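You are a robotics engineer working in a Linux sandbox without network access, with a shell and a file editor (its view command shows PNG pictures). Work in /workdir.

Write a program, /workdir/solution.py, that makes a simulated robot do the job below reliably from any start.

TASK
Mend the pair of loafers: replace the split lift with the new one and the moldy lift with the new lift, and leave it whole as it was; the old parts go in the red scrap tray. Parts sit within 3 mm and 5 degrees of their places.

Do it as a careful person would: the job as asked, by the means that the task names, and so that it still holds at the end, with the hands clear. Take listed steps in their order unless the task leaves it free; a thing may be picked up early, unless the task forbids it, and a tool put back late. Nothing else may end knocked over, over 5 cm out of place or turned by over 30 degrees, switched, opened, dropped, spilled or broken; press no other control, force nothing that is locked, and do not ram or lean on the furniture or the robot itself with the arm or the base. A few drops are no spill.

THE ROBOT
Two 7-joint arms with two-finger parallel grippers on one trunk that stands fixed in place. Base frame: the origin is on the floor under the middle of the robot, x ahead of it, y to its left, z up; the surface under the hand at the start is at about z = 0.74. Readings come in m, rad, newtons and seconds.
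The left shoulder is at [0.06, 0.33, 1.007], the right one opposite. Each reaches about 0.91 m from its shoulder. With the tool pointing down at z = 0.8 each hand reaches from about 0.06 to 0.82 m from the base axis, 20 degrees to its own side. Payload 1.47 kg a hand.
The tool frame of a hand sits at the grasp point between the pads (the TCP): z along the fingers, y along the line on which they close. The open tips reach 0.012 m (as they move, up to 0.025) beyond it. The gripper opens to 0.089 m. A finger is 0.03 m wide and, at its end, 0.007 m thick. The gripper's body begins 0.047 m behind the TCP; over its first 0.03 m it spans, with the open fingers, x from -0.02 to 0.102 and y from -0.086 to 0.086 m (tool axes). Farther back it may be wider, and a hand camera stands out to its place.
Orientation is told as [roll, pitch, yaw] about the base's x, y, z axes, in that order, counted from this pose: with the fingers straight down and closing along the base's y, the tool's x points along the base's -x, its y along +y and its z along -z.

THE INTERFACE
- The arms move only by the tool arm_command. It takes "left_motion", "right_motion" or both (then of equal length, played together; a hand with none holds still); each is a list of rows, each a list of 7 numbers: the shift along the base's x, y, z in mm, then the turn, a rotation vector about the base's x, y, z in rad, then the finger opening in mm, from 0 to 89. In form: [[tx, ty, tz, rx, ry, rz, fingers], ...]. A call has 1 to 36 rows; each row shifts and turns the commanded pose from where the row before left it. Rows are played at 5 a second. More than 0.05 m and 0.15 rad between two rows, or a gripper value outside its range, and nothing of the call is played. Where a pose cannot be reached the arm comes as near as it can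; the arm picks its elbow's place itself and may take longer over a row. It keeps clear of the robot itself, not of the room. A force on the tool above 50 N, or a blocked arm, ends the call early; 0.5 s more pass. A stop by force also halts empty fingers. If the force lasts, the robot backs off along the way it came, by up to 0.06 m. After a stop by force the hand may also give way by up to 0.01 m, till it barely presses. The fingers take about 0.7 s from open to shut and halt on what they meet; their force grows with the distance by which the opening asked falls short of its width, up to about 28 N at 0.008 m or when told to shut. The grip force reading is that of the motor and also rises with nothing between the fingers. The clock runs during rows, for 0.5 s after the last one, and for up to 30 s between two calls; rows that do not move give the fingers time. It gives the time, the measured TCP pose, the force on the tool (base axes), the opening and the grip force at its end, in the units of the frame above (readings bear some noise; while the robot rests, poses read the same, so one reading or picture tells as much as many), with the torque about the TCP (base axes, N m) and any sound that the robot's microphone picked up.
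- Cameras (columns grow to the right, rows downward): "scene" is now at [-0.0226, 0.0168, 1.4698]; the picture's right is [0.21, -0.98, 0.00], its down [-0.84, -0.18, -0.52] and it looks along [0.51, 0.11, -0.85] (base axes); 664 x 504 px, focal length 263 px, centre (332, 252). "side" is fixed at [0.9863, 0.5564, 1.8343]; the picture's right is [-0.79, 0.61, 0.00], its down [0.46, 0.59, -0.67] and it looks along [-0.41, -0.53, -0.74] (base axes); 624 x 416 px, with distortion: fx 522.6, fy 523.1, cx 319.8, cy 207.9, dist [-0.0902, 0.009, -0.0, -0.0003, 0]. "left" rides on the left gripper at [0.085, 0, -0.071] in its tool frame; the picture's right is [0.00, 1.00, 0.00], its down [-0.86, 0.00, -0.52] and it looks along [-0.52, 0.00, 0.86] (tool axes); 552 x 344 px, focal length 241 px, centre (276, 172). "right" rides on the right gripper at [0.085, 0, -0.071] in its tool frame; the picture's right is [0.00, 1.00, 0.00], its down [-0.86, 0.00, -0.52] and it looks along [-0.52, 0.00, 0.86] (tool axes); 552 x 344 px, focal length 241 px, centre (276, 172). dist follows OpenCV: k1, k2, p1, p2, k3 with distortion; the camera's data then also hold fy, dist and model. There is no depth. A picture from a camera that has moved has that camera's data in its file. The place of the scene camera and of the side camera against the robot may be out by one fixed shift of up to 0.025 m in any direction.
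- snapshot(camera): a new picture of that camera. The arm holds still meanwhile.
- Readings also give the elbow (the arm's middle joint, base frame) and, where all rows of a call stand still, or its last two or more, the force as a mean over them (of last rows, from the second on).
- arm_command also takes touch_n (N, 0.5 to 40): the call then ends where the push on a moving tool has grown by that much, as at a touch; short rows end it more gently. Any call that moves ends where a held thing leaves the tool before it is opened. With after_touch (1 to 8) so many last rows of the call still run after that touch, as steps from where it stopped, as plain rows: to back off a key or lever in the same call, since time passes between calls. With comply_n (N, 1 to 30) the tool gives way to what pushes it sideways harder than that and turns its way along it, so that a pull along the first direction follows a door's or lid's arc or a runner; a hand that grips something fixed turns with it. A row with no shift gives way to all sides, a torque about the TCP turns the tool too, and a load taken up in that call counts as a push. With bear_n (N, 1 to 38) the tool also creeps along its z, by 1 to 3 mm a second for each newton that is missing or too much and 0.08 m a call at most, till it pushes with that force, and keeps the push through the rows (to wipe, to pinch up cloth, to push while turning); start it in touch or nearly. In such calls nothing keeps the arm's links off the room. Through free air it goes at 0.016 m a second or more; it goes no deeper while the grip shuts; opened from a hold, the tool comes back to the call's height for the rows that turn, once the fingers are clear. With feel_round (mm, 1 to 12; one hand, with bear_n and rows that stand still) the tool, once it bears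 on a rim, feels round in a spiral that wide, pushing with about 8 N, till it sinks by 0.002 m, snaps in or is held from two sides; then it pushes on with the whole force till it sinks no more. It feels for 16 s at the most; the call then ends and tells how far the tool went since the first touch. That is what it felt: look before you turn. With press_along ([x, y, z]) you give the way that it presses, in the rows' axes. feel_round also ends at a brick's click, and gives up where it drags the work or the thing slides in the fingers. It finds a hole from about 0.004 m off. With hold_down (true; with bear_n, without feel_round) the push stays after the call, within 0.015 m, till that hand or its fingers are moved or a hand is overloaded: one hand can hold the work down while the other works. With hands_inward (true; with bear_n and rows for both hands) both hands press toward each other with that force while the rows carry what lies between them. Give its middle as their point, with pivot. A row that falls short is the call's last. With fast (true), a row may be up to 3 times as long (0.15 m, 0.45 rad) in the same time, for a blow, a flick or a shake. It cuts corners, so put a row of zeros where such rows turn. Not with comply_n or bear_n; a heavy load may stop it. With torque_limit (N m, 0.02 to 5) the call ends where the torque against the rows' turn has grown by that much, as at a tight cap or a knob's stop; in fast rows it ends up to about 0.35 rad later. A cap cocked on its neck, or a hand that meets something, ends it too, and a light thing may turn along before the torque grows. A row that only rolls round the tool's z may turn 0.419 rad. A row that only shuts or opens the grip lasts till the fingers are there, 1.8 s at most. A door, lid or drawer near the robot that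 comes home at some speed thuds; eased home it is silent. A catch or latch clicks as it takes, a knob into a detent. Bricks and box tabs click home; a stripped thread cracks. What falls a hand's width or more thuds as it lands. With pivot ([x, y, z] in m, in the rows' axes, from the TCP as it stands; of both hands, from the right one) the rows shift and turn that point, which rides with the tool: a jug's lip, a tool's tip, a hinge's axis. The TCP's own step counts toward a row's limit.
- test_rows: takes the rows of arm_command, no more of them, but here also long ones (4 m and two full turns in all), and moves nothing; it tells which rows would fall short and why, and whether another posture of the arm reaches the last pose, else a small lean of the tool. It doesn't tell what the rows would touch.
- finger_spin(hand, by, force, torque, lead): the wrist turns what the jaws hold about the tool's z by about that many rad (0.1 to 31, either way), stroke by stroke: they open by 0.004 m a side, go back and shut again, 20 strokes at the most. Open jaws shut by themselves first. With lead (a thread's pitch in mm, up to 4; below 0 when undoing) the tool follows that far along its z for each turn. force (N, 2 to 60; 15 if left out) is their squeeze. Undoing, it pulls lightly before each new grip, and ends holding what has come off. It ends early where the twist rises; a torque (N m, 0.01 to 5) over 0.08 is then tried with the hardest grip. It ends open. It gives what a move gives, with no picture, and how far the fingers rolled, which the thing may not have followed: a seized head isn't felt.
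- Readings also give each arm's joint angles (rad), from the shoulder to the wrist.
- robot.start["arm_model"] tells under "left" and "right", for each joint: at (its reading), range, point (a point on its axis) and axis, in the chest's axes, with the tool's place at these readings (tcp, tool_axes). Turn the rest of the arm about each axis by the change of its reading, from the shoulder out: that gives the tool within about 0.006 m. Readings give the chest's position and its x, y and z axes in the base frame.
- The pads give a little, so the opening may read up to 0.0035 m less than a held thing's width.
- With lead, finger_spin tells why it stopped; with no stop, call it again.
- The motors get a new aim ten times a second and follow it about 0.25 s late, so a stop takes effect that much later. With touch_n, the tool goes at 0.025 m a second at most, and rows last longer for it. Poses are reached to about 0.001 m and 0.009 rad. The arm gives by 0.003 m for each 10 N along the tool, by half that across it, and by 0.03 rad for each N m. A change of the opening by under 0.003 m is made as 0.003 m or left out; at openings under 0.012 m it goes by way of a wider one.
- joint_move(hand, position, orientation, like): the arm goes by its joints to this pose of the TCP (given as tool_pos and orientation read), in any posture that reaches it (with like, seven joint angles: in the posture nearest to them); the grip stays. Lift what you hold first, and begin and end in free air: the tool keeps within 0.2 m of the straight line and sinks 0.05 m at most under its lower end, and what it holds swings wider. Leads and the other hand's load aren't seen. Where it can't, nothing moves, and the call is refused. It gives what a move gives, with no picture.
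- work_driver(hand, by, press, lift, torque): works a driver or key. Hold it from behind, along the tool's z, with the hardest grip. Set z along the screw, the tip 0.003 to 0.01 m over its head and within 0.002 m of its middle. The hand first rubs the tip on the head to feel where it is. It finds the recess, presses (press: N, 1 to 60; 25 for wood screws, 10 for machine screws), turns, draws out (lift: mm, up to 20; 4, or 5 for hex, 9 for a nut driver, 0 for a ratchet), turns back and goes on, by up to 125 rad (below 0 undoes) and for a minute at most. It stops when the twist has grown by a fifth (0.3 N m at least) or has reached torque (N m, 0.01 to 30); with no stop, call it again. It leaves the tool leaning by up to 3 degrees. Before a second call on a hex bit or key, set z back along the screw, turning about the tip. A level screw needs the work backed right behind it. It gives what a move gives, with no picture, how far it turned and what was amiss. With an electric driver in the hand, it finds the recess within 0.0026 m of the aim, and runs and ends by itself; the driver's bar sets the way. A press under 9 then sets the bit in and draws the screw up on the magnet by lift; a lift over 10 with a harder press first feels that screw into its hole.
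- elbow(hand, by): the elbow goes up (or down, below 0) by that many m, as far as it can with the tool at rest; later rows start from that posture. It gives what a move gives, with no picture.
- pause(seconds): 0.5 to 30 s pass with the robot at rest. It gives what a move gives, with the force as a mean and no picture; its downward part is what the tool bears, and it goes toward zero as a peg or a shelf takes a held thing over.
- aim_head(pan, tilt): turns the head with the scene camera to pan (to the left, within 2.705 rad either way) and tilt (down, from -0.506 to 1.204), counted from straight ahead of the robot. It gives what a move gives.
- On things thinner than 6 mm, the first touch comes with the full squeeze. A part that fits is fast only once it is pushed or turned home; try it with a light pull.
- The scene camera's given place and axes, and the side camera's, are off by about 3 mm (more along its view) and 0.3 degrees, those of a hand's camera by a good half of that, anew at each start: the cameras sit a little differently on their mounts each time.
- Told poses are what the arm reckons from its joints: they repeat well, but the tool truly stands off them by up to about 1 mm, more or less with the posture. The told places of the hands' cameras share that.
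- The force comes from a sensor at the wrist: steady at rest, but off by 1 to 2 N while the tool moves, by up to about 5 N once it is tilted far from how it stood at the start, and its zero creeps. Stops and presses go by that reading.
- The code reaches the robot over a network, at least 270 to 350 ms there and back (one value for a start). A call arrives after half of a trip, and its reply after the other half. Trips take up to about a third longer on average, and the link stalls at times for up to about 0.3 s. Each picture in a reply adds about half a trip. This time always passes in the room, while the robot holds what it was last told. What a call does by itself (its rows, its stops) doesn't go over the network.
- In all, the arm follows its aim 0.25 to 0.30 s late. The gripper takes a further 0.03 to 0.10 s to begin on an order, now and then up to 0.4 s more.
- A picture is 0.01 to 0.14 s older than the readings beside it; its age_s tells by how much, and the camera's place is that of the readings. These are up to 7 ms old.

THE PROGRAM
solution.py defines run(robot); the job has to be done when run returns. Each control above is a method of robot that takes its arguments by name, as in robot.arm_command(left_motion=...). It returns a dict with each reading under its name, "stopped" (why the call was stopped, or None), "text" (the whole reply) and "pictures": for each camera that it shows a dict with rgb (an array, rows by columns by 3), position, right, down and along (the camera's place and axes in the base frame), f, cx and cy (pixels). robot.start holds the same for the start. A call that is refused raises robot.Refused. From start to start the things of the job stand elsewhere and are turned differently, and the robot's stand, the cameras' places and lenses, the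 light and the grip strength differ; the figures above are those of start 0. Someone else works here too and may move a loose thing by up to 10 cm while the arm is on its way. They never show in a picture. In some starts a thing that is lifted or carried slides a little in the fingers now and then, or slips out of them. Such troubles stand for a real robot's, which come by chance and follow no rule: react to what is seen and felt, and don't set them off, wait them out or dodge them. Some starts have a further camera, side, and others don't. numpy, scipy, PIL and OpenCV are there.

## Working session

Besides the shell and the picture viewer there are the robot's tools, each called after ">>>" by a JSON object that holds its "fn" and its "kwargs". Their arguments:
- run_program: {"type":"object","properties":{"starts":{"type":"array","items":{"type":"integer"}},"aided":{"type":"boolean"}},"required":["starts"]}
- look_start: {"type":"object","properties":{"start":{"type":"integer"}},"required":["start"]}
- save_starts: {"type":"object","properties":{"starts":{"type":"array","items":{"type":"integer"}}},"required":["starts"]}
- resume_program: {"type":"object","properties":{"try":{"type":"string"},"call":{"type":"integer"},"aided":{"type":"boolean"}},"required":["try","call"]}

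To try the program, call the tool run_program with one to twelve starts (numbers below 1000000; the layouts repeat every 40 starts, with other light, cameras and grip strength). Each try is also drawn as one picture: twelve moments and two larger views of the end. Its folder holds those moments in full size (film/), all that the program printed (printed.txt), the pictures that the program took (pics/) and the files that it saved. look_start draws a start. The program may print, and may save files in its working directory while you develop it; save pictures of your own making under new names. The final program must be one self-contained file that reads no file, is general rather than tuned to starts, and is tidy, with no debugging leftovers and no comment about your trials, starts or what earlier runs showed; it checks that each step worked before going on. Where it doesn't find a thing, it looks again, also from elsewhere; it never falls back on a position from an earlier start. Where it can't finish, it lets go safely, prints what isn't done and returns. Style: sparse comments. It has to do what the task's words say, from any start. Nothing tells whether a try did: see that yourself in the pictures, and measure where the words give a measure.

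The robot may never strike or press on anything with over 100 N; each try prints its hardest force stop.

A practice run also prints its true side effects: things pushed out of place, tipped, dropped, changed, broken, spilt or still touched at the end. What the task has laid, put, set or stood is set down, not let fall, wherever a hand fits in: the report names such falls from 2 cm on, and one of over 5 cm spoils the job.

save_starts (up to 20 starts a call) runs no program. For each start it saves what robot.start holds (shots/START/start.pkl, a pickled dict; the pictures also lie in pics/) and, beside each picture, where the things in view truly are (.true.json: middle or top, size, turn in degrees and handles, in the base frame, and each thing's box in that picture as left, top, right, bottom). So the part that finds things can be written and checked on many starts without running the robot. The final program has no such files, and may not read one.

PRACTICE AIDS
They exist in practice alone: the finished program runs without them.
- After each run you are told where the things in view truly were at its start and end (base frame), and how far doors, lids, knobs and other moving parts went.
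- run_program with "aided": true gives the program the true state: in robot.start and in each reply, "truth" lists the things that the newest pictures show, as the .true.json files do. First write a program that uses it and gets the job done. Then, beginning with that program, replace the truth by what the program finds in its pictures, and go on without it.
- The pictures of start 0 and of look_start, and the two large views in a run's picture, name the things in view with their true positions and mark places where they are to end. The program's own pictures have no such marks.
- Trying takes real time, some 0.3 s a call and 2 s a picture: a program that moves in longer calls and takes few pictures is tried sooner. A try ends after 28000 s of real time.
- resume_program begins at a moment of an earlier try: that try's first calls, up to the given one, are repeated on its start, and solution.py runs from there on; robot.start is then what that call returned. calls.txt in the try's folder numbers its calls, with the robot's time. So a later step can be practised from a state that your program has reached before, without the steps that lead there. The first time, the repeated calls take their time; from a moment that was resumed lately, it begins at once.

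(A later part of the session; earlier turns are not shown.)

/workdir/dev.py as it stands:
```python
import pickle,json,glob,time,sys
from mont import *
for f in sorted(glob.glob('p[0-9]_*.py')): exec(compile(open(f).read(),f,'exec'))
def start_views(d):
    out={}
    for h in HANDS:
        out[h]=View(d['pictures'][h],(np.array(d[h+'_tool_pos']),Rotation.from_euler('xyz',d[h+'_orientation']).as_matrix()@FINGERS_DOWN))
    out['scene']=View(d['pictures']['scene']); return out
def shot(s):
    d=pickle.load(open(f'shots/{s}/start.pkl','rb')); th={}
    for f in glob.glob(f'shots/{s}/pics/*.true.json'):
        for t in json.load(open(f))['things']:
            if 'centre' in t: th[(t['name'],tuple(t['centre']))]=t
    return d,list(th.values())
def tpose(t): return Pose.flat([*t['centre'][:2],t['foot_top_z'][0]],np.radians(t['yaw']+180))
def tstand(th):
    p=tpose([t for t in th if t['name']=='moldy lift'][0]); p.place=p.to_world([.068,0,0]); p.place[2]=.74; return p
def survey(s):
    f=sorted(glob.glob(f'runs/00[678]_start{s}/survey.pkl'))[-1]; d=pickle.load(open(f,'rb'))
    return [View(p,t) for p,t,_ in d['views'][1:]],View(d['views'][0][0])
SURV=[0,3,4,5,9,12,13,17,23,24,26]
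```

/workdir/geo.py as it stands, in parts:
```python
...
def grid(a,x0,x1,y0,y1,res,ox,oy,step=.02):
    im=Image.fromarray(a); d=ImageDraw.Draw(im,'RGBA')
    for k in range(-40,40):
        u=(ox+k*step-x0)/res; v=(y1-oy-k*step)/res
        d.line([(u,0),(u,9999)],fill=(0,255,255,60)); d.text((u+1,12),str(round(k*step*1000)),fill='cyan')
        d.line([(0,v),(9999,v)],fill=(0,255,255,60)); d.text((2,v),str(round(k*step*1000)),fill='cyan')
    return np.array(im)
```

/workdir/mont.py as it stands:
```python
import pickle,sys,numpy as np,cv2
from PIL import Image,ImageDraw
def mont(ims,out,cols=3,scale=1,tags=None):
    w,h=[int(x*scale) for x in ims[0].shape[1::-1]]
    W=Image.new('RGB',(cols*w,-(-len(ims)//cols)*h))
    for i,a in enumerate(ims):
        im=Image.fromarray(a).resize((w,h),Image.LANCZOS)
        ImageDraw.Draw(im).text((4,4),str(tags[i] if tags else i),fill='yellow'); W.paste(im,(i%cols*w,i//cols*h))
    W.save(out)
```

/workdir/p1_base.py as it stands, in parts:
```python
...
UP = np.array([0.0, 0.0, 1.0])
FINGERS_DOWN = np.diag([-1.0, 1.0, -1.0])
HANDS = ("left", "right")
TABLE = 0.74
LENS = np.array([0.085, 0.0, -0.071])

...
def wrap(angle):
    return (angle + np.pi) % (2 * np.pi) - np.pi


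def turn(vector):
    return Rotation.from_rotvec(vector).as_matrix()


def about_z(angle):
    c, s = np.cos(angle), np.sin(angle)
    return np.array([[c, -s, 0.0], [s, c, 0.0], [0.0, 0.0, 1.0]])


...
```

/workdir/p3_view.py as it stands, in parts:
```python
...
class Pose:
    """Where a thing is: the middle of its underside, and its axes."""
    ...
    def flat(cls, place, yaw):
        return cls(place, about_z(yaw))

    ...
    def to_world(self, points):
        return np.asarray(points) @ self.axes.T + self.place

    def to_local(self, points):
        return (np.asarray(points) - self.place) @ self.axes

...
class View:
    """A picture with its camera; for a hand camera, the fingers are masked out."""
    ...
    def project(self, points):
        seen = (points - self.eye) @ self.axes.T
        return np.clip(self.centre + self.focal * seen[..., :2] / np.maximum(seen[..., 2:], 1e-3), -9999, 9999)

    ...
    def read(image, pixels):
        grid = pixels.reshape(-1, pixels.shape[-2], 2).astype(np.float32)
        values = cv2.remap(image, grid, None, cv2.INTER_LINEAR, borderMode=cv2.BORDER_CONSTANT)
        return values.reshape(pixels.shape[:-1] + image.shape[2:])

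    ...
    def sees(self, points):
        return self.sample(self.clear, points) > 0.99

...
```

View /workdir/v/a.png

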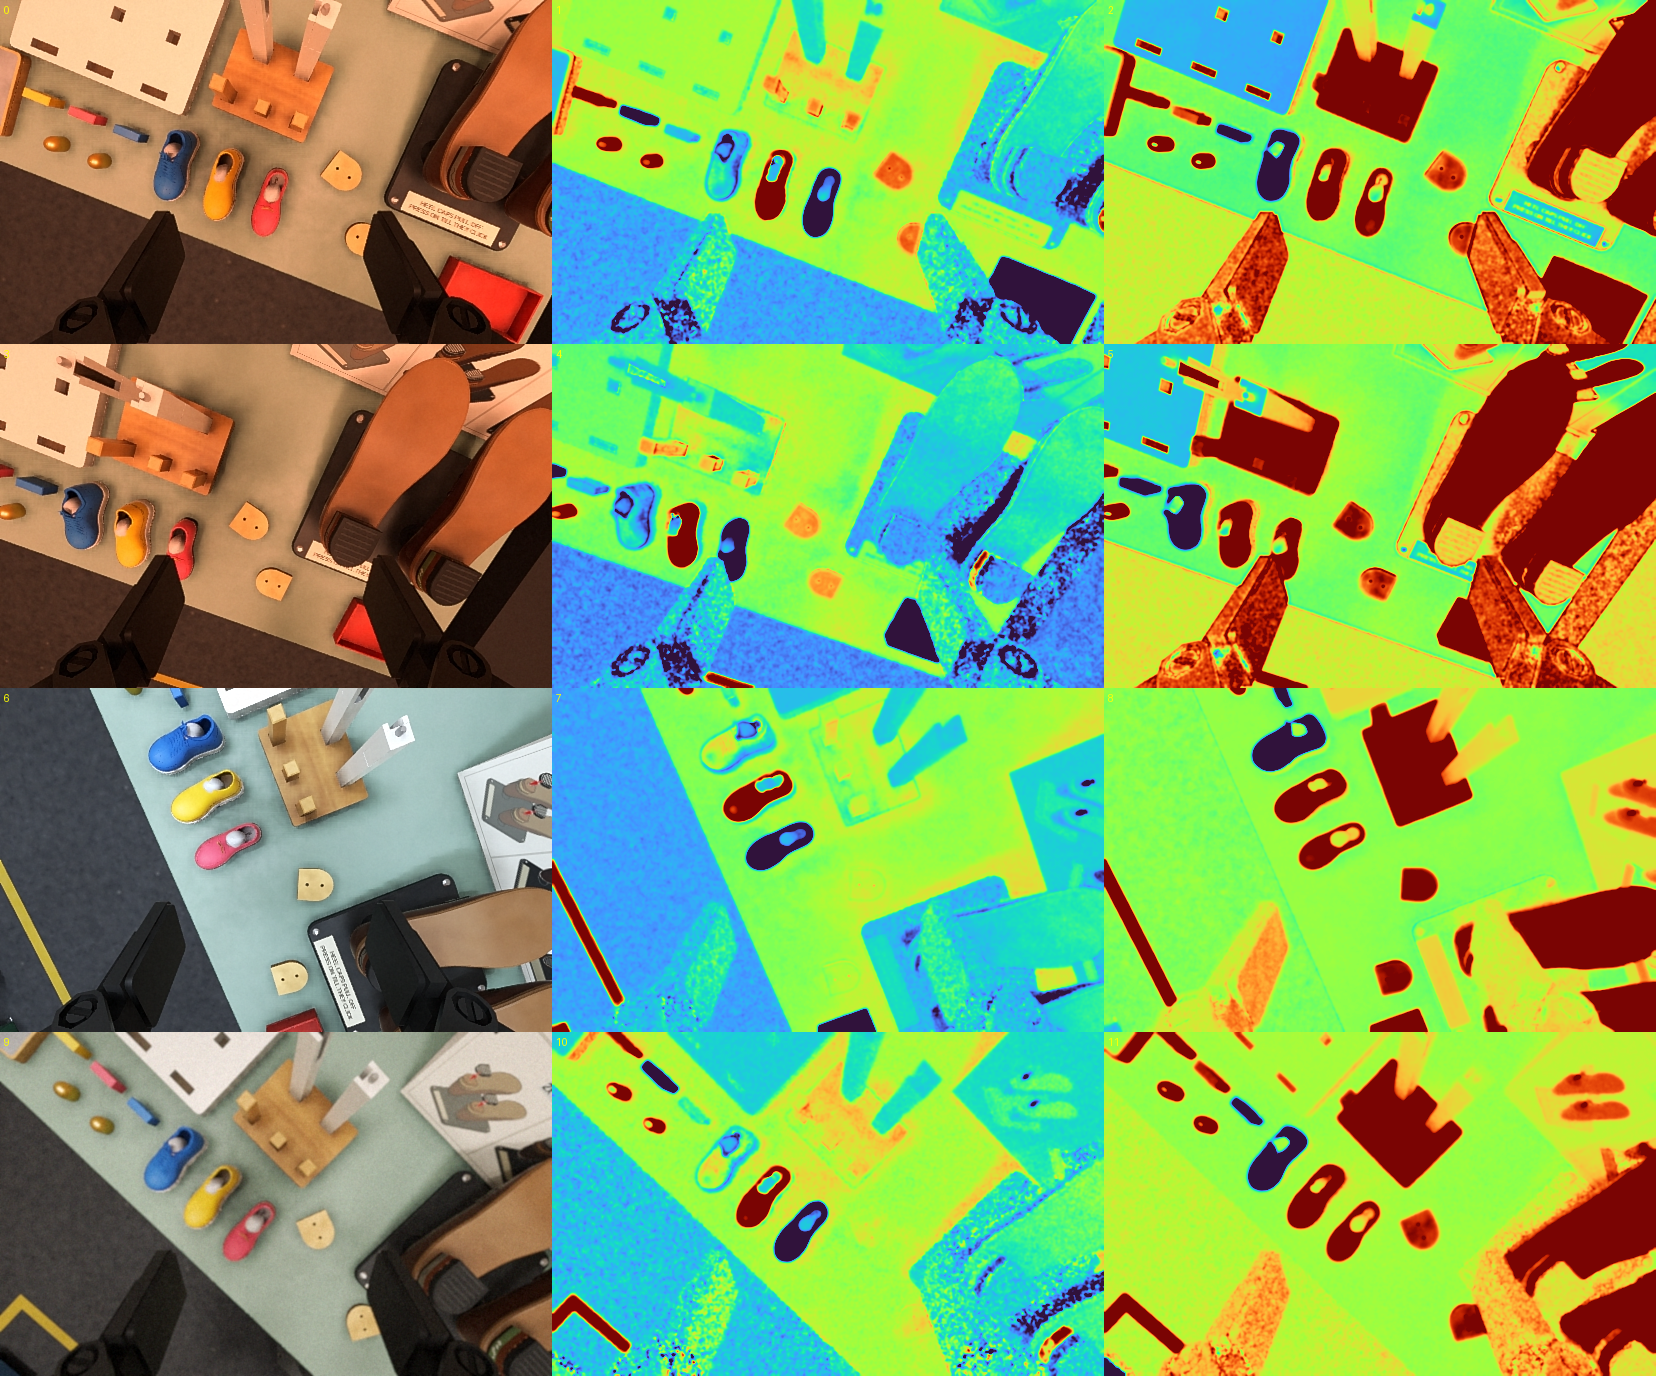

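```bash
cd /workdir; cat > p4_fit.py <<'E'


class Shape:
    """Edges of a thing: points, their tangents, and the way the wall faces for edges at a wall's foot."""

    def __init__(self, *loops):
        self.points, self.tangents, self.facing, self.wall = (np.concatenate(column) for column in zip(*loops))

    def visible(self, view, pose):
        """The edge points worth matching in that view, with their normals in the picture."""
        points = pose.to_world(self.points)
        pixels = view.project(points)
        along = view.project(pose.to_world(self.points + 1e-3 * self.tangents)) - pixels
        normals = along[:, ::-1] * [1, -1] / np.maximum(np.linalg.norm(along, axis=1, keepdims=True), 1e-9)
        outward = pose.axes @ np.cross(self.tangents, UP).T
        wall_seen = np.einsum("ij,ji->i", view.eye - points, outward) > 0
        foot = view.project(pose.to_world(self.points - self.wall[:, None] * UP))
        crowded = wall_seen & (self.wall > 0) & (np.abs(np.sum((foot - pixels) * normals, axis=1)) < 3.5)
        keep = view.sees(points) & np.where(self.facing, wall_seen, ~crowded)
        return self.points[keep], normals[keep]


def loop(corners, z, step=0.002, foot=False, wall=0.0):
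    """Evenly spaced edge points round an anticlockwise polygon."""
    corners = np.asarray(corners, float)
    sides = np.roll(corners, -1, axis=0) - corners
    lengths = np.linalg.norm(sides, axis=1)
    ends = np.cumsum(lengths)
    count = int(round(ends[-1] / step))
    run = (np.arange(count) + 0.5) * ends[-1] / count
    side = np.searchsorted(ends, run)
    tangents = sides[side] / lengths[side, None]
    points = corners[side] + tangents * (run - ends[side] + lengths[side])[:, None]
    return np.c_[points, np.full(count, z)], np.c_[tangents, np.zeros(count)], np.full(count, foot), np.full(count, wall)


def rectangle(x0, x1, y0, y1):
    return np.array([[x0, y0], [x1, y0], [x1, y1], [x0, y1]])


def arc(centre, radius, first, last, count):
    angles = np.linspace(first, last, count)
    return np.c_[np.cos(angles), np.sin(angles)] * radius + centre


def slab(outline, height, step=0.002):
    return loop(outline, height, step, wall=height), loop(outline, 0.0, step, foot=True)


def edge_profiles(view, pixels, normals, radius):
    offsets = np.arange(-radius - 0.5, radius + 0.51, 0.5)
    tones = view.read(view.tone, pixels[:, None] + normals[:, None] * offsets[:, None])
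    return offsets[1:-1], np.linalg.norm(tones[:, 2:] - tones[:, :-2], axis=2)


def search(view, shape, pose, **ranges):
    """The best edge match on a grid of shifts (x, y, z) and turns (pitch, roll, yaw) round a pose."""
    points, normals = shape.visible(view, pose)
    if len(points) < 15:
        return pose
    grids = np.meshgrid(*(ranges.get(name, [0.0]) for name in FREEDOMS), indexing="ij")
    moves = np.stack(grids, axis=-1).reshape(-1, 6)
    moved = np.einsum("mij,nj->mni", turn(moves[:, 3:]), points) + moves[:, None, :3]
    pixels = view.project(pose.to_world(moved))
    slope = np.linalg.norm(view.read(view.tone, pixels + normals) - view.read(view.tone, pixels - normals), axis=2)
    slope *= (view.read(view.clear, pixels + normals) > 0.99) & (view.read(view.clear, pixels - normals) > 0.99)
    return pose.moved(moves[np.argmax(np.mean(slope / (slope + 2.0), axis=1))])


def fit(views, shape, pose, radii=(3, 2, 2, 1.5), **spread):
    """Pull a pose onto the pictures' edges; spread names what may change, and by about how much.

    Returns the pose and the share of the outline that found a sharp edge.
    """
    free = [FREEDOMS.index(name) for name in spread]
    stiffness = np.diag(1 / np.array(list(spread.values())) ** 2)
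    total, support = np.zeros(len(free)), 0.0
    for radius in radii:
        rows, misses, weights = [], [], []
        for view in views:
            points, normals = shape.visible(view, pose)
            if len(points) < 8:
                continue
            pixels = view.project(pose.to_world(points))
            offsets, slope = edge_profiles(view, pixels, normals, radius + 0.5)
            best = 1 + np.argmax((slope * np.exp(-0.5 * (offsets / (1.2 * radius)) ** 2))[:, 1:-1], axis=1)
            before, peak, after = (slope[np.arange(len(best)), best + k] for k in (-1, 0, 1))
            crest = np.clip(0.25 * (after - before) / np.maximum(2 * peak - before - after, 1e-3), -0.5, 0.5)
            misses.append(offsets[best] + crest)
            weights.append(peak ** 2 / (peak ** 2 + 0.3) * (peak > 0.9 * np.maximum(before, after)))
            nudged = [view.project(pose.moved(1e-4 * np.eye(6)[k]).to_world(points)) for k in free]
            rows.append(np.sum((np.array(nudged) - pixels) * normals, axis=2).T / 1e-4)
        if not rows:
            return pose, 0.0
        rows, misses, weights = np.concatenate(rows), np.concatenate(misses), np.concatenate(weights)
        step = np.zeros(len(free))
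        for scale in (radius, 0.6 * radius, 0.35 * radius):
            trust = weights / (1 + ((misses - rows @ step) / scale) ** 2) ** 2
            step = np.linalg.solve(rows.T * trust @ rows + stiffness, rows.T @ (trust * misses) - stiffness @ total)
        total += step
        move = np.zeros(6)
        move[free] = step
        pose = pose.moved(move)
        support = np.mean(weights * (np.abs(misses - rows @ step) < 1.0))
    return pose, support


def stencil(res, half, yaw, *regions):
    """A top-view kernel from (polygon, weight) pairs, later ones painted over earlier ones."""
    count = int(half / res)
    kernel = np.zeros((2 * count + 1, 2 * count + 1), np.float32)
    for polygon, weight in regions:
        corners = (polygon @ about_z(yaw)[:2, :2].T / res + count) * 16
        cv2.fillPoly(kernel, [np.round(corners).astype(np.int32)], weight, shift=4)
    return kernel


def peaks(image, grid, half, regions, turns, count):
    """Best matches in a top view of: mean over the +1 regions less mean over the -1 regions."""
    res = grid[0, 1, 0] - grid[0, 0, 0]
    scores = []
    for yaw in turns:
        kernel = stencil(res, half, yaw, *regions)
        kernel = (kernel > 0) / np.sum(kernel > 0) - (kernel < 0) / np.sum(kernel < 0)
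        scores.append(cv2.filter2D(image.astype(np.float32), -1, kernel.astype(np.float32), borderType=cv2.BORDER_CONSTANT))
    best, which = np.max(scores, axis=0), np.argmax(scores, axis=0)
    rows, columns = np.nonzero((best == ndimage.maximum_filter(best, int(half / res))) & (best > 0.05))
    order = np.argsort(-best[rows, columns])[:count]
    return [(best[r, c], Pose.flat(grid[r, c], turns[which[r, c]])) for r, c in zip(rows[order], columns[order])]
E
cat >> p1_base.py <<'E'
E
python - <<'E'
s=open('/workdir/p1_base.py').read()
s=s.replace('''HANDS = ("left", "right")
''','''HANDS = ("left", "right")
FREEDOMS = ("x", "y", "z", "pitch", "roll", "yaw")
''')
open('/workdir/p1_base.py','w').write(s)
E
cat > t.py <<'E'
from dev import *
np.set_printoptions(precision=2,suppress=True,linewidth=200)
D=np.r_[[[-.026,-.028],[.026,-.028]],arc([0,.002],.026,0,np.pi,33)]
for s in (0,3,9,13,24):
    d,th=shot(s); S=tstand(th); vs,sc=survey(s)
    o=[]
    for r in (rectangle(-.082,-.07,.042,.074),rectangle(.07,.082,.042,.074),):
        pass
    for side,pts in (('l',[[-.082,.072],[-.082,.044]]),('r',[[.082,.044],[.082,.072]]),('f',[[-.08,.042],[.08,.042]]),('b',[[.08,.074],[-.08,.074]]),('pb',[[.09,.078],[-.09,.078]]),('pl',[[-.11,.06],[-.11,-.15]]),('pr',[[.11,-.15],[.11,.06]])):
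        p,sup=fit(vs,Shape(loop(pts,.008)),S,radii=(2,1.5,1.5),x=.01,y=.01,z=1e-5)
        o.append((side,(S.to_local(p.place)[:2]*1000).round(1).tolist()))
    p,sup=fit(vs,Shape(loop(rectangle(-.082,.082,.042,.074),.008)),S,x=.01,y=.01,z=.01,yaw=.1)
    print(s,o,S.to_local(p.place)*1000,sup)
    for t in th:
        if t['name']=='new lift':
            P=tpose(t); p,sup=fit(vs,Shape(*slab(D,.009)),P,x=.01,y=.01,z=.01,yaw=.1); print('   ',S.to_local(p.place)*1000-S.to_local(P.place)*1000,np.degrees(wrap(p.yaw-P.yaw)),sup)
l=pickle.load(open('runs/005_start0/log.pkl','rb')); ims=[]
def lv(i):
    _,c,r,st=l[i]; return View(r['pictures'][c],(np.array(st['left_tool_pos']),Rotation.from_euler('xyz',st['left_orientation']).as_matrix()@FINGERS_DOWN),st['left_opening'])
holes=[loop(arc([0,y],.003,0,2*np.pi,17)[:-1],.009,.0015) for y in(-.012,.012)]
for i,P,h,sh in ((2,[.392,-.038,.856],.01,[]),(7,[.481,.139,.74],.01,[]),(13,[.393,-.038,.883],.009,holes),(16,[.549,.14,.74],.009,holes)):
    v=lv(i); sh=Shape(*slab(D,h),*sh); P=Pose.flat(P,0); r=np.arange(-.006,.0061,.001)
    p=search(v,sh,P,x=r,y=r); p,sup=fit([v],sh,p,x=.01,y=.01,z=.003,yaw=.1,pitch=.05)
    print(i,(p.place-P.place)*1000,np.degrees(Rotation.from_matrix(p.axes).as_rotvec()),sup, v.tool.to_local(p.place)*1000)
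    a=cv2.resize((255*(v.rgb/255)**.6).astype(np.uint8)[150:290,206:346],None,fx=3,fy=3,interpolation=cv2.INTER_CUBIC)
    for u in v.project(p.to_world(sh.visible(v,p)[0])): cv2.circle(a,tuple(np.round((u-[206,150])*3+1).astype(int).tolist()),1,(0,255,255),-1)
    ims.append(a)
mont(ims,'v/a.png',4,1)
E
python t.py
```

```text
0 [('l', [-1.2, 0.0]), ('r', [-3.0, -0.0]), ('f', [-0.0, -3.0]), ('b', [0.0, -1.2]), ('pb', [0.0, -1.2]), ('pl', [-1.8, 0.0]), ('pr', [-1.6, -0.0])] [-2.32 -2.68  5.3 ] 0.8733076
    [-2.05 -1.77 -0.4 ] 0.0008705663312508982 0.70030826
    [-0.96 -1.07  3.62] 0.4589287548170558 0.5217571
3 [('l', [-0.6, 0.0]), ('r', [-1.7, -0.0]), ('f', [0.0, 0.2]), ('b', [0.0, 2.1]), ('pb', [0.0, -1.8]), ('pl', [0.8, 0.0]), ('pr', [2.0, -0.0])] [-0.25  1.57  5.18] 0.8457934
    [0.4  2.89 0.01] -0.7583521569020306 0.6618503
    [1.24 1.94 1.18] 0.5192423926954262 0.73495543
9 [('l', [1.9, 0.0]), ('r', [-3.5, -0.0]), ('f', [-0.0, -1.0]), ('b', [-0.0, 1.0]), ('pb', [-0.0, -2.8]), ('pl', [-0.7, -0.0]), ('pr', [0.4, -0.0])] [-0.34  0.55  4.49] 0.73806965
    [-1.04  1.11  2.01] 0.389691349078014 0.8038633
    [-0.68  2.25  1.04] -1.3592778498970417 0.6762523
13 [('l', [-1.3, -0.0]), ('r', [-3.0, -0.0]), ('f', [-0.0, -3.6]), ('b', [0.0, -2.1]), ('pb', [0.0, -0.6]), ('pl', [-2.3, 0.0]), ('pr', [-0.7, -0.0])] [-1.54 -1.73  6.11] 0.8567081
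    [-1.82 -1.45 -0.88] 0.26480714625572976 0.7574341
    [-2.5  -2.07 -1.27] -0.8144157362890987 0.72135645
24 [('l', [-1.6, 0.0]), ('r', [-2.5, -0.0]), ('f', [-0.0, -2.3]), ('b', [-0.0, 0.1]), ('pb', [-0.0, 1.0]), ('pl', [-0.5, 0.0]), ('pr', [1.1, 0.0])] [1.   0.03 5.13] 0.82161045
    [-0.61  0.2  -0.73] -0.02036658175344582 0.7217862
    [-0.32 -0.61  0.24] 0.1056494658506687 0.82030916
2 [-1.28 -0.36 -2.12] [-0.8   0.    0.07] 0.70428973 [-0.61 -1.   26.33]
7 [-1.75 -1.79 -3.75] [-1.84  0.01 -0.79] 0.79018474 [-2.28 -1.64 28.44]
13 [-1.28 -0.09 -1.82] [-0.67 -0.   -0.1 ] 0.64561033 [-0.21 -1.39 27.22]
16 [-0.87 -0.72 -1.99] [-1.02  0.    0.2 ] 0.7169761 [-0.32 -1.77 27.69]
```

View /workdir/v/a.png

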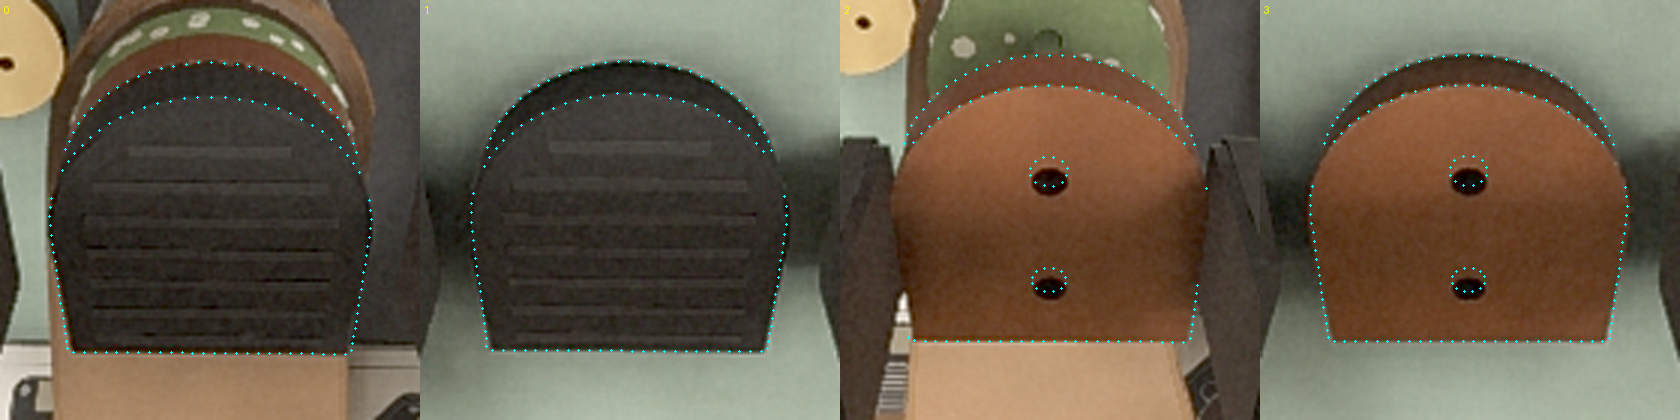

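```bash
cd /workdir && ls && cat p1_base.py p2_arm.py
```

```text
dev.py
e.py
geo.py
lib0.py
mont.py
p1_base.py
p2_arm.py
p3_view.py
p4_fit.py
pics
runs
shots
solution.py
start0
summ.py
t.py
v
"""Re-heel a pair of loafers: swap the bottom lift of each heel and scrap the old ones."""
import cv2
import numpy as np
from scipy import ndimage
from scipy.spatial.transform import Rotation

UP = np.array([0.0, 0.0, 1.0])
FINGERS_DOWN = np.diag([-1.0, 1.0, -1.0])
HANDS = ("left", "right")
FREEDOMS = ("x", "y", "z", "pitch", "roll", "yaw")
TABLE = 0.74
LENS = np.array([0.085, 0.0, -0.071])


class Trouble(Exception):
    """A step that could not be completed."""


def wrap(angle):
    return (angle + np.pi) % (2 * np.pi) - np.pi


def turn(vector):
    return Rotation.from_rotvec(vector).as_matrix()


def about_z(angle):
    c, s = np.cos(angle), np.sin(angle)
    return np.array([[c, -s, 0.0], [s, c, 0.0], [0.0, 0.0, 1.0]])


def attitude(yaw, lean=0.0):
    """Tool axes for a yaw and a lean about the closing line; a positive lean raises the camera."""
    return about_z(yaw) @ FINGERS_DOWN @ turn([0.0, lean, 0.0])


def yaw_of(axes):
    return np.arctan2(-axes[0, 1], axes[1, 1])


def tip_reach(opening):
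    """How far the fingertips stand beyond the TCP; the fingers swing on 55 mm links."""
    return np.sqrt(0.055 ** 2 - (opening / 2 - 0.0095) ** 2) - 0.0298


class Chain:
    """Kinematics of one arm, with the elbow kept above the line from shoulder to wrist."""

    def __init__(self, model, origin, axes):
        self.at = np.array(model["at"])
        self.range = np.array(model["range"])
        self.points = np.array(model["point"]) @ axes + origin
        self.axes = np.array(model["axis"]) @ axes
        self.axes /= np.linalg.norm(self.axes, axis=1, keepdims=True)
        self.tcp = np.array(model["tcp"]) @ axes + origin
        self.tool = Rotation.from_matrix((np.array(model["tool_axes"]) @ axes).T).as_matrix()
        self.shoulder = self.points[0]
        self.sense = np.sign(self.axes[0, 2])
        self.room = max(self.sprawl(self.at) - 0.015, 0.47)

    def forward(self, joints):
        rot, shift = np.eye(3), np.zeros(3)
        points, axes = [], []
        steps = turn(self.axes * (joints - self.at)[:, None])
        for point, axis, step in zip(self.points, self.axes, steps):
            points.append(rot @ point + shift)
            axes.append(rot @ axis)
            shift = shift + rot @ (point - step @ point)
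            rot = rot @ step
        return rot @ self.tcp + shift, rot @ self.tool, np.array(points), np.array(axes)

    def sprawl(self, joints):
        """How far the elbow's housing stands out to the side; beyond its first place there may be furniture."""
        _, _, points, axes = self.forward(joints)
        return -self.sense * points[3, 1] + 0.11 * abs(axes[3, 1]) + 0.045 * np.sqrt(max(0, 1 - axes[3, 1] ** 2))

    def bearing(self, place):
        return np.arctan2(place[1] - self.shoulder[1], place[0] - self.shoulder[0])

    def stretch(self, place, axes):
        """Distance from the shoulder to the wrist's bend."""
        wrist = place - 0.247 * axes[:, 2] - self.shoulder
        along = wrist @ axes[:, 2]
        return np.hypot(along, np.linalg.norm(wrist - along * axes[:, 2]) - 0.076)

    def inverse(self, place, axes):
        """Joint angles for a pose, or None where it is not comfortably in reach."""
        if not 0.17 < self.stretch(place, axes) < 0.636:
            return None
        joints = np.array([self.sense * self.bearing(place - 0.247 * axes[:, 2]), 0.3, 0, 1.7, 0, 1.4, 0])
        joints[6] = self.sense * wrap(yaw_of(self.forward(joints)[1]) - yaw_of(axes))
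        free = [0, 1, 3, 4, 5, 6]
        for _ in range(60):
            tcp, tool, points, spins = self.forward(joints)
            miss = np.r_[place - tcp, 0.3 * Rotation.from_matrix(axes @ tool.T).as_rotvec()]
            if np.linalg.norm(miss) < 1e-3:
                joints[6] = wrap(joints[6])
                inside = np.all((joints > self.range[:, 0] + 0.05) & (joints < self.range[:, 1] - 0.05))
                easy = abs(joints[6]) < 2.75 and abs(joints[4]) < 1.2 and self.sprawl(joints) < self.room
                return joints if inside and easy else None
            jac = np.c_[np.cross(spins, tcp - points), 0.3 * spins].T[:, free]
            step = jac.T @ np.linalg.solve(jac @ jac.T + 1e-4 * np.eye(6), miss)
            joints[free] += step * min(1.0, 0.4 / np.abs(step).max())
        return None


class Arm:
    """One arm: keeps track of the commanded pose and turns goals into rows."""

    def __init__(self, robot, name):
        self.robot, self.name = robot, name
        self.state = robot.start
        self.chain = Chain(self.state["arm_model"][name], np.array(self.state["chest position"]),
                           np.array(self.state["chest axes"]))
        self.place, self.axes = self.measured()
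        self.aperture = min(self.read("opening"), 0.089)
        self.resting = False

    def read(self, what):
        return np.array(self.state[f"{self.name}_{what}"])

    def measured(self):
        return self.read("tool_pos"), Rotation.from_euler("xyz", self.read("orientation")).as_matrix() @ FINGERS_DOWN

    def look(self):
        return View(self.robot.snapshot(camera=self.name)["pictures"][self.name], self.measured(),
                    float(self.read("opening")))

    def play(self, poses, **options):
        """Pass through the poses, one row each. Returns why the arm stopped early, or None."""
        self.resting = False
        for first in range(0, len(poses), 36):
            origin, rows = self.place, []
            for place, axes in poses[first:first + 36]:
                spin = Rotation.from_matrix(axes @ self.axes.T).as_rotvec()
                rows.append([*(1000 * (place - self.place)).tolist(), *spin.tolist(), 1000 * float(self.aperture)])
                self.place, self.axes = place, axes
            self.state = self.robot.arm_command(**{f"{self.name}_motion": rows}, **options)
            stopped = self.state["stopped"]
            place, axes = self.measured()
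            if stopped and "on the row's line" in stopped:
                line = self.place - origin
                self.place = origin + line * ((place - origin) @ line) / max(line @ line, 1e-12)
            elif stopped or "out of reach" in self.state["text"]:
                self.place, self.axes = place, axes
                stopped = stopped or "out of reach"
            if stopped:
                return stopped
        return None

    def shift(self, by, step=0.02, **options):
        count = max(1, int(np.ceil(np.linalg.norm(by) / step)))
        return self.play([(self.place + np.asarray(by) * (k + 1) / count, self.axes) for k in range(count)], **options)

    def settle(self):
        """Stand still for a moment and return the mean force on the tool."""
        self.play([(self.place, self.axes)] * 3)
        return self.read("force")

    def fingers(self, aperture):
        self.aperture = aperture
        self.play([(self.place, self.axes)] * 3)
        return float(self.read("opening"))

    def swing_to(self, place, yaw, lean):
        """The turn to that yaw in the direction that keeps the last joint within its range."""
        joints = self.chain.inverse(place, attitude(yaw, lean))
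        if joints is None:
            raise Trouble(f"the {self.name} hand cannot reach {np.round(place, 3)}")
        expected = (self.chain.sense * (self.read("joint angles")[6] - joints[6])
                    + wrap(self.chain.bearing(place) - self.chain.bearing(self.place)))
        return expected + wrap(yaw - yaw_of(self.axes) - expected)

    def path(self, start, end):
        """Poses from one (x, y, z, yaw, lean) to another, eased at both ends."""
        span = end - start
        count = int(np.ceil(max(np.linalg.norm(span[:3]) / 0.036, np.linalg.norm(span[3:]) / 0.135, 0.1))) + 1
        speed = np.r_[0.5, np.ones(count - 2), 0.5]
        return [(s[:3], attitude(*s[3:])) for s in start + np.outer(np.cumsum(speed) / speed.sum(), span)]

    def glide(self, place, yaw, lean=0.0):
        """Go straight to a pose; where turning on the way would overstretch the arm, turn nearer the shoulder."""
        place = np.asarray(place, float)
        start = np.r_[self.place, yaw_of(self.axes), np.arctan2(self.axes[2, 0], -self.axes[2, 2])]
        end = np.r_[place, start[3] + self.swing_to(place, yaw, lean), lean]
        poses = self.path(start, end)
        if max(self.chain.stretch(*pose) for pose in poses) > 0.642:
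            via = min(start[:3], place, key=lambda p: self.chain.stretch(p, FINGERS_DOWN)).copy()
            via[2] = max(start[2], place[2])
            inward = about_z(self.chain.bearing(via))[:, 0]
            while self.chain.stretch(via, FINGERS_DOWN) > 0.62:
                via -= 0.01 * inward
            first, second = np.r_[via, start[3], 0.0], np.r_[via, end[3], 0.0]
            poses = self.path(start, first) + self.path(first, second) + self.path(second, end)
        return self.play(poses)

    def go(self, place, yaw, lean=0.0):
        stopped = self.glide(place, yaw, lean)
        if stopped:
            raise Trouble(f"the {self.name} arm stopped on its way: {stopped}")

    def viewpoint(self, eye, target):
        """A pose that brings the camera near the eye point, with the target in plain view above the fingers."""
        options = []
        inward = -about_z(self.chain.bearing(eye))[:, 0]
        for yaw in np.arange(0, 2 * np.pi, np.pi / 8):
            for lean in (0.0, 0.15, 0.3, 0.45):
                axes = attitude(yaw, lean)
                for back in (0.0, 0.03, -0.03, 0.06, -0.06, 0.1, -0.1, 0.15):
                    lens = eye + back * inward
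                    sight = (target - lens) / np.linalg.norm(target - lens)
                    askew = np.arccos(np.clip(sight @ axes @ [-0.42, 0.0, 0.907], -1, 1))
                    cost = abs(back) / 0.03 + (askew / 0.25) ** 2 + 0.7 * abs(wrap(yaw - yaw_of(self.axes)))
                    options.append((cost, lens - axes @ LENS, yaw, lean))
        for _, place, yaw, lean in sorted(options, key=lambda option: option[0]):
            if self.chain.inverse(place, attitude(yaw, lean)) is not None:
                return place, yaw, lean
        return None

    def jump(self, joints):
        place, axes = self.chain.forward(joints)[:2]
        angles = Rotation.from_matrix(axes @ FINGERS_DOWN).as_euler("xyz")
        self.state = self.robot.joint_move(hand=self.name, position=place.tolist(), orientation=angles.tolist(),
                                           like=joints.tolist())
        self.place, self.axes = self.measured()
        if self.state["stopped"]:
            raise Trouble(f"the {self.name} arm stopped on its way: {self.state['stopped']}")

    def rest(self):
        """Wait high in front of the shoulder, elbow in, out of the other arm's way."""
        if not self.resting:
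            self.jump(np.array([0.3, 0.1, 0.0, 0.9, 0.0, 1.1, 0.0]))
            self.resting = True

    def wake(self):
        """Come over the bench, fingers down and the last joint in the middle of its range."""
        bearing = 0.5 * self.chain.sense
        self.jump(self.chain.inverse(self.chain.shoulder + about_z(bearing) @ [0.5, 0, 0.07], attitude(bearing + np.pi)))
        self.resting = False
```

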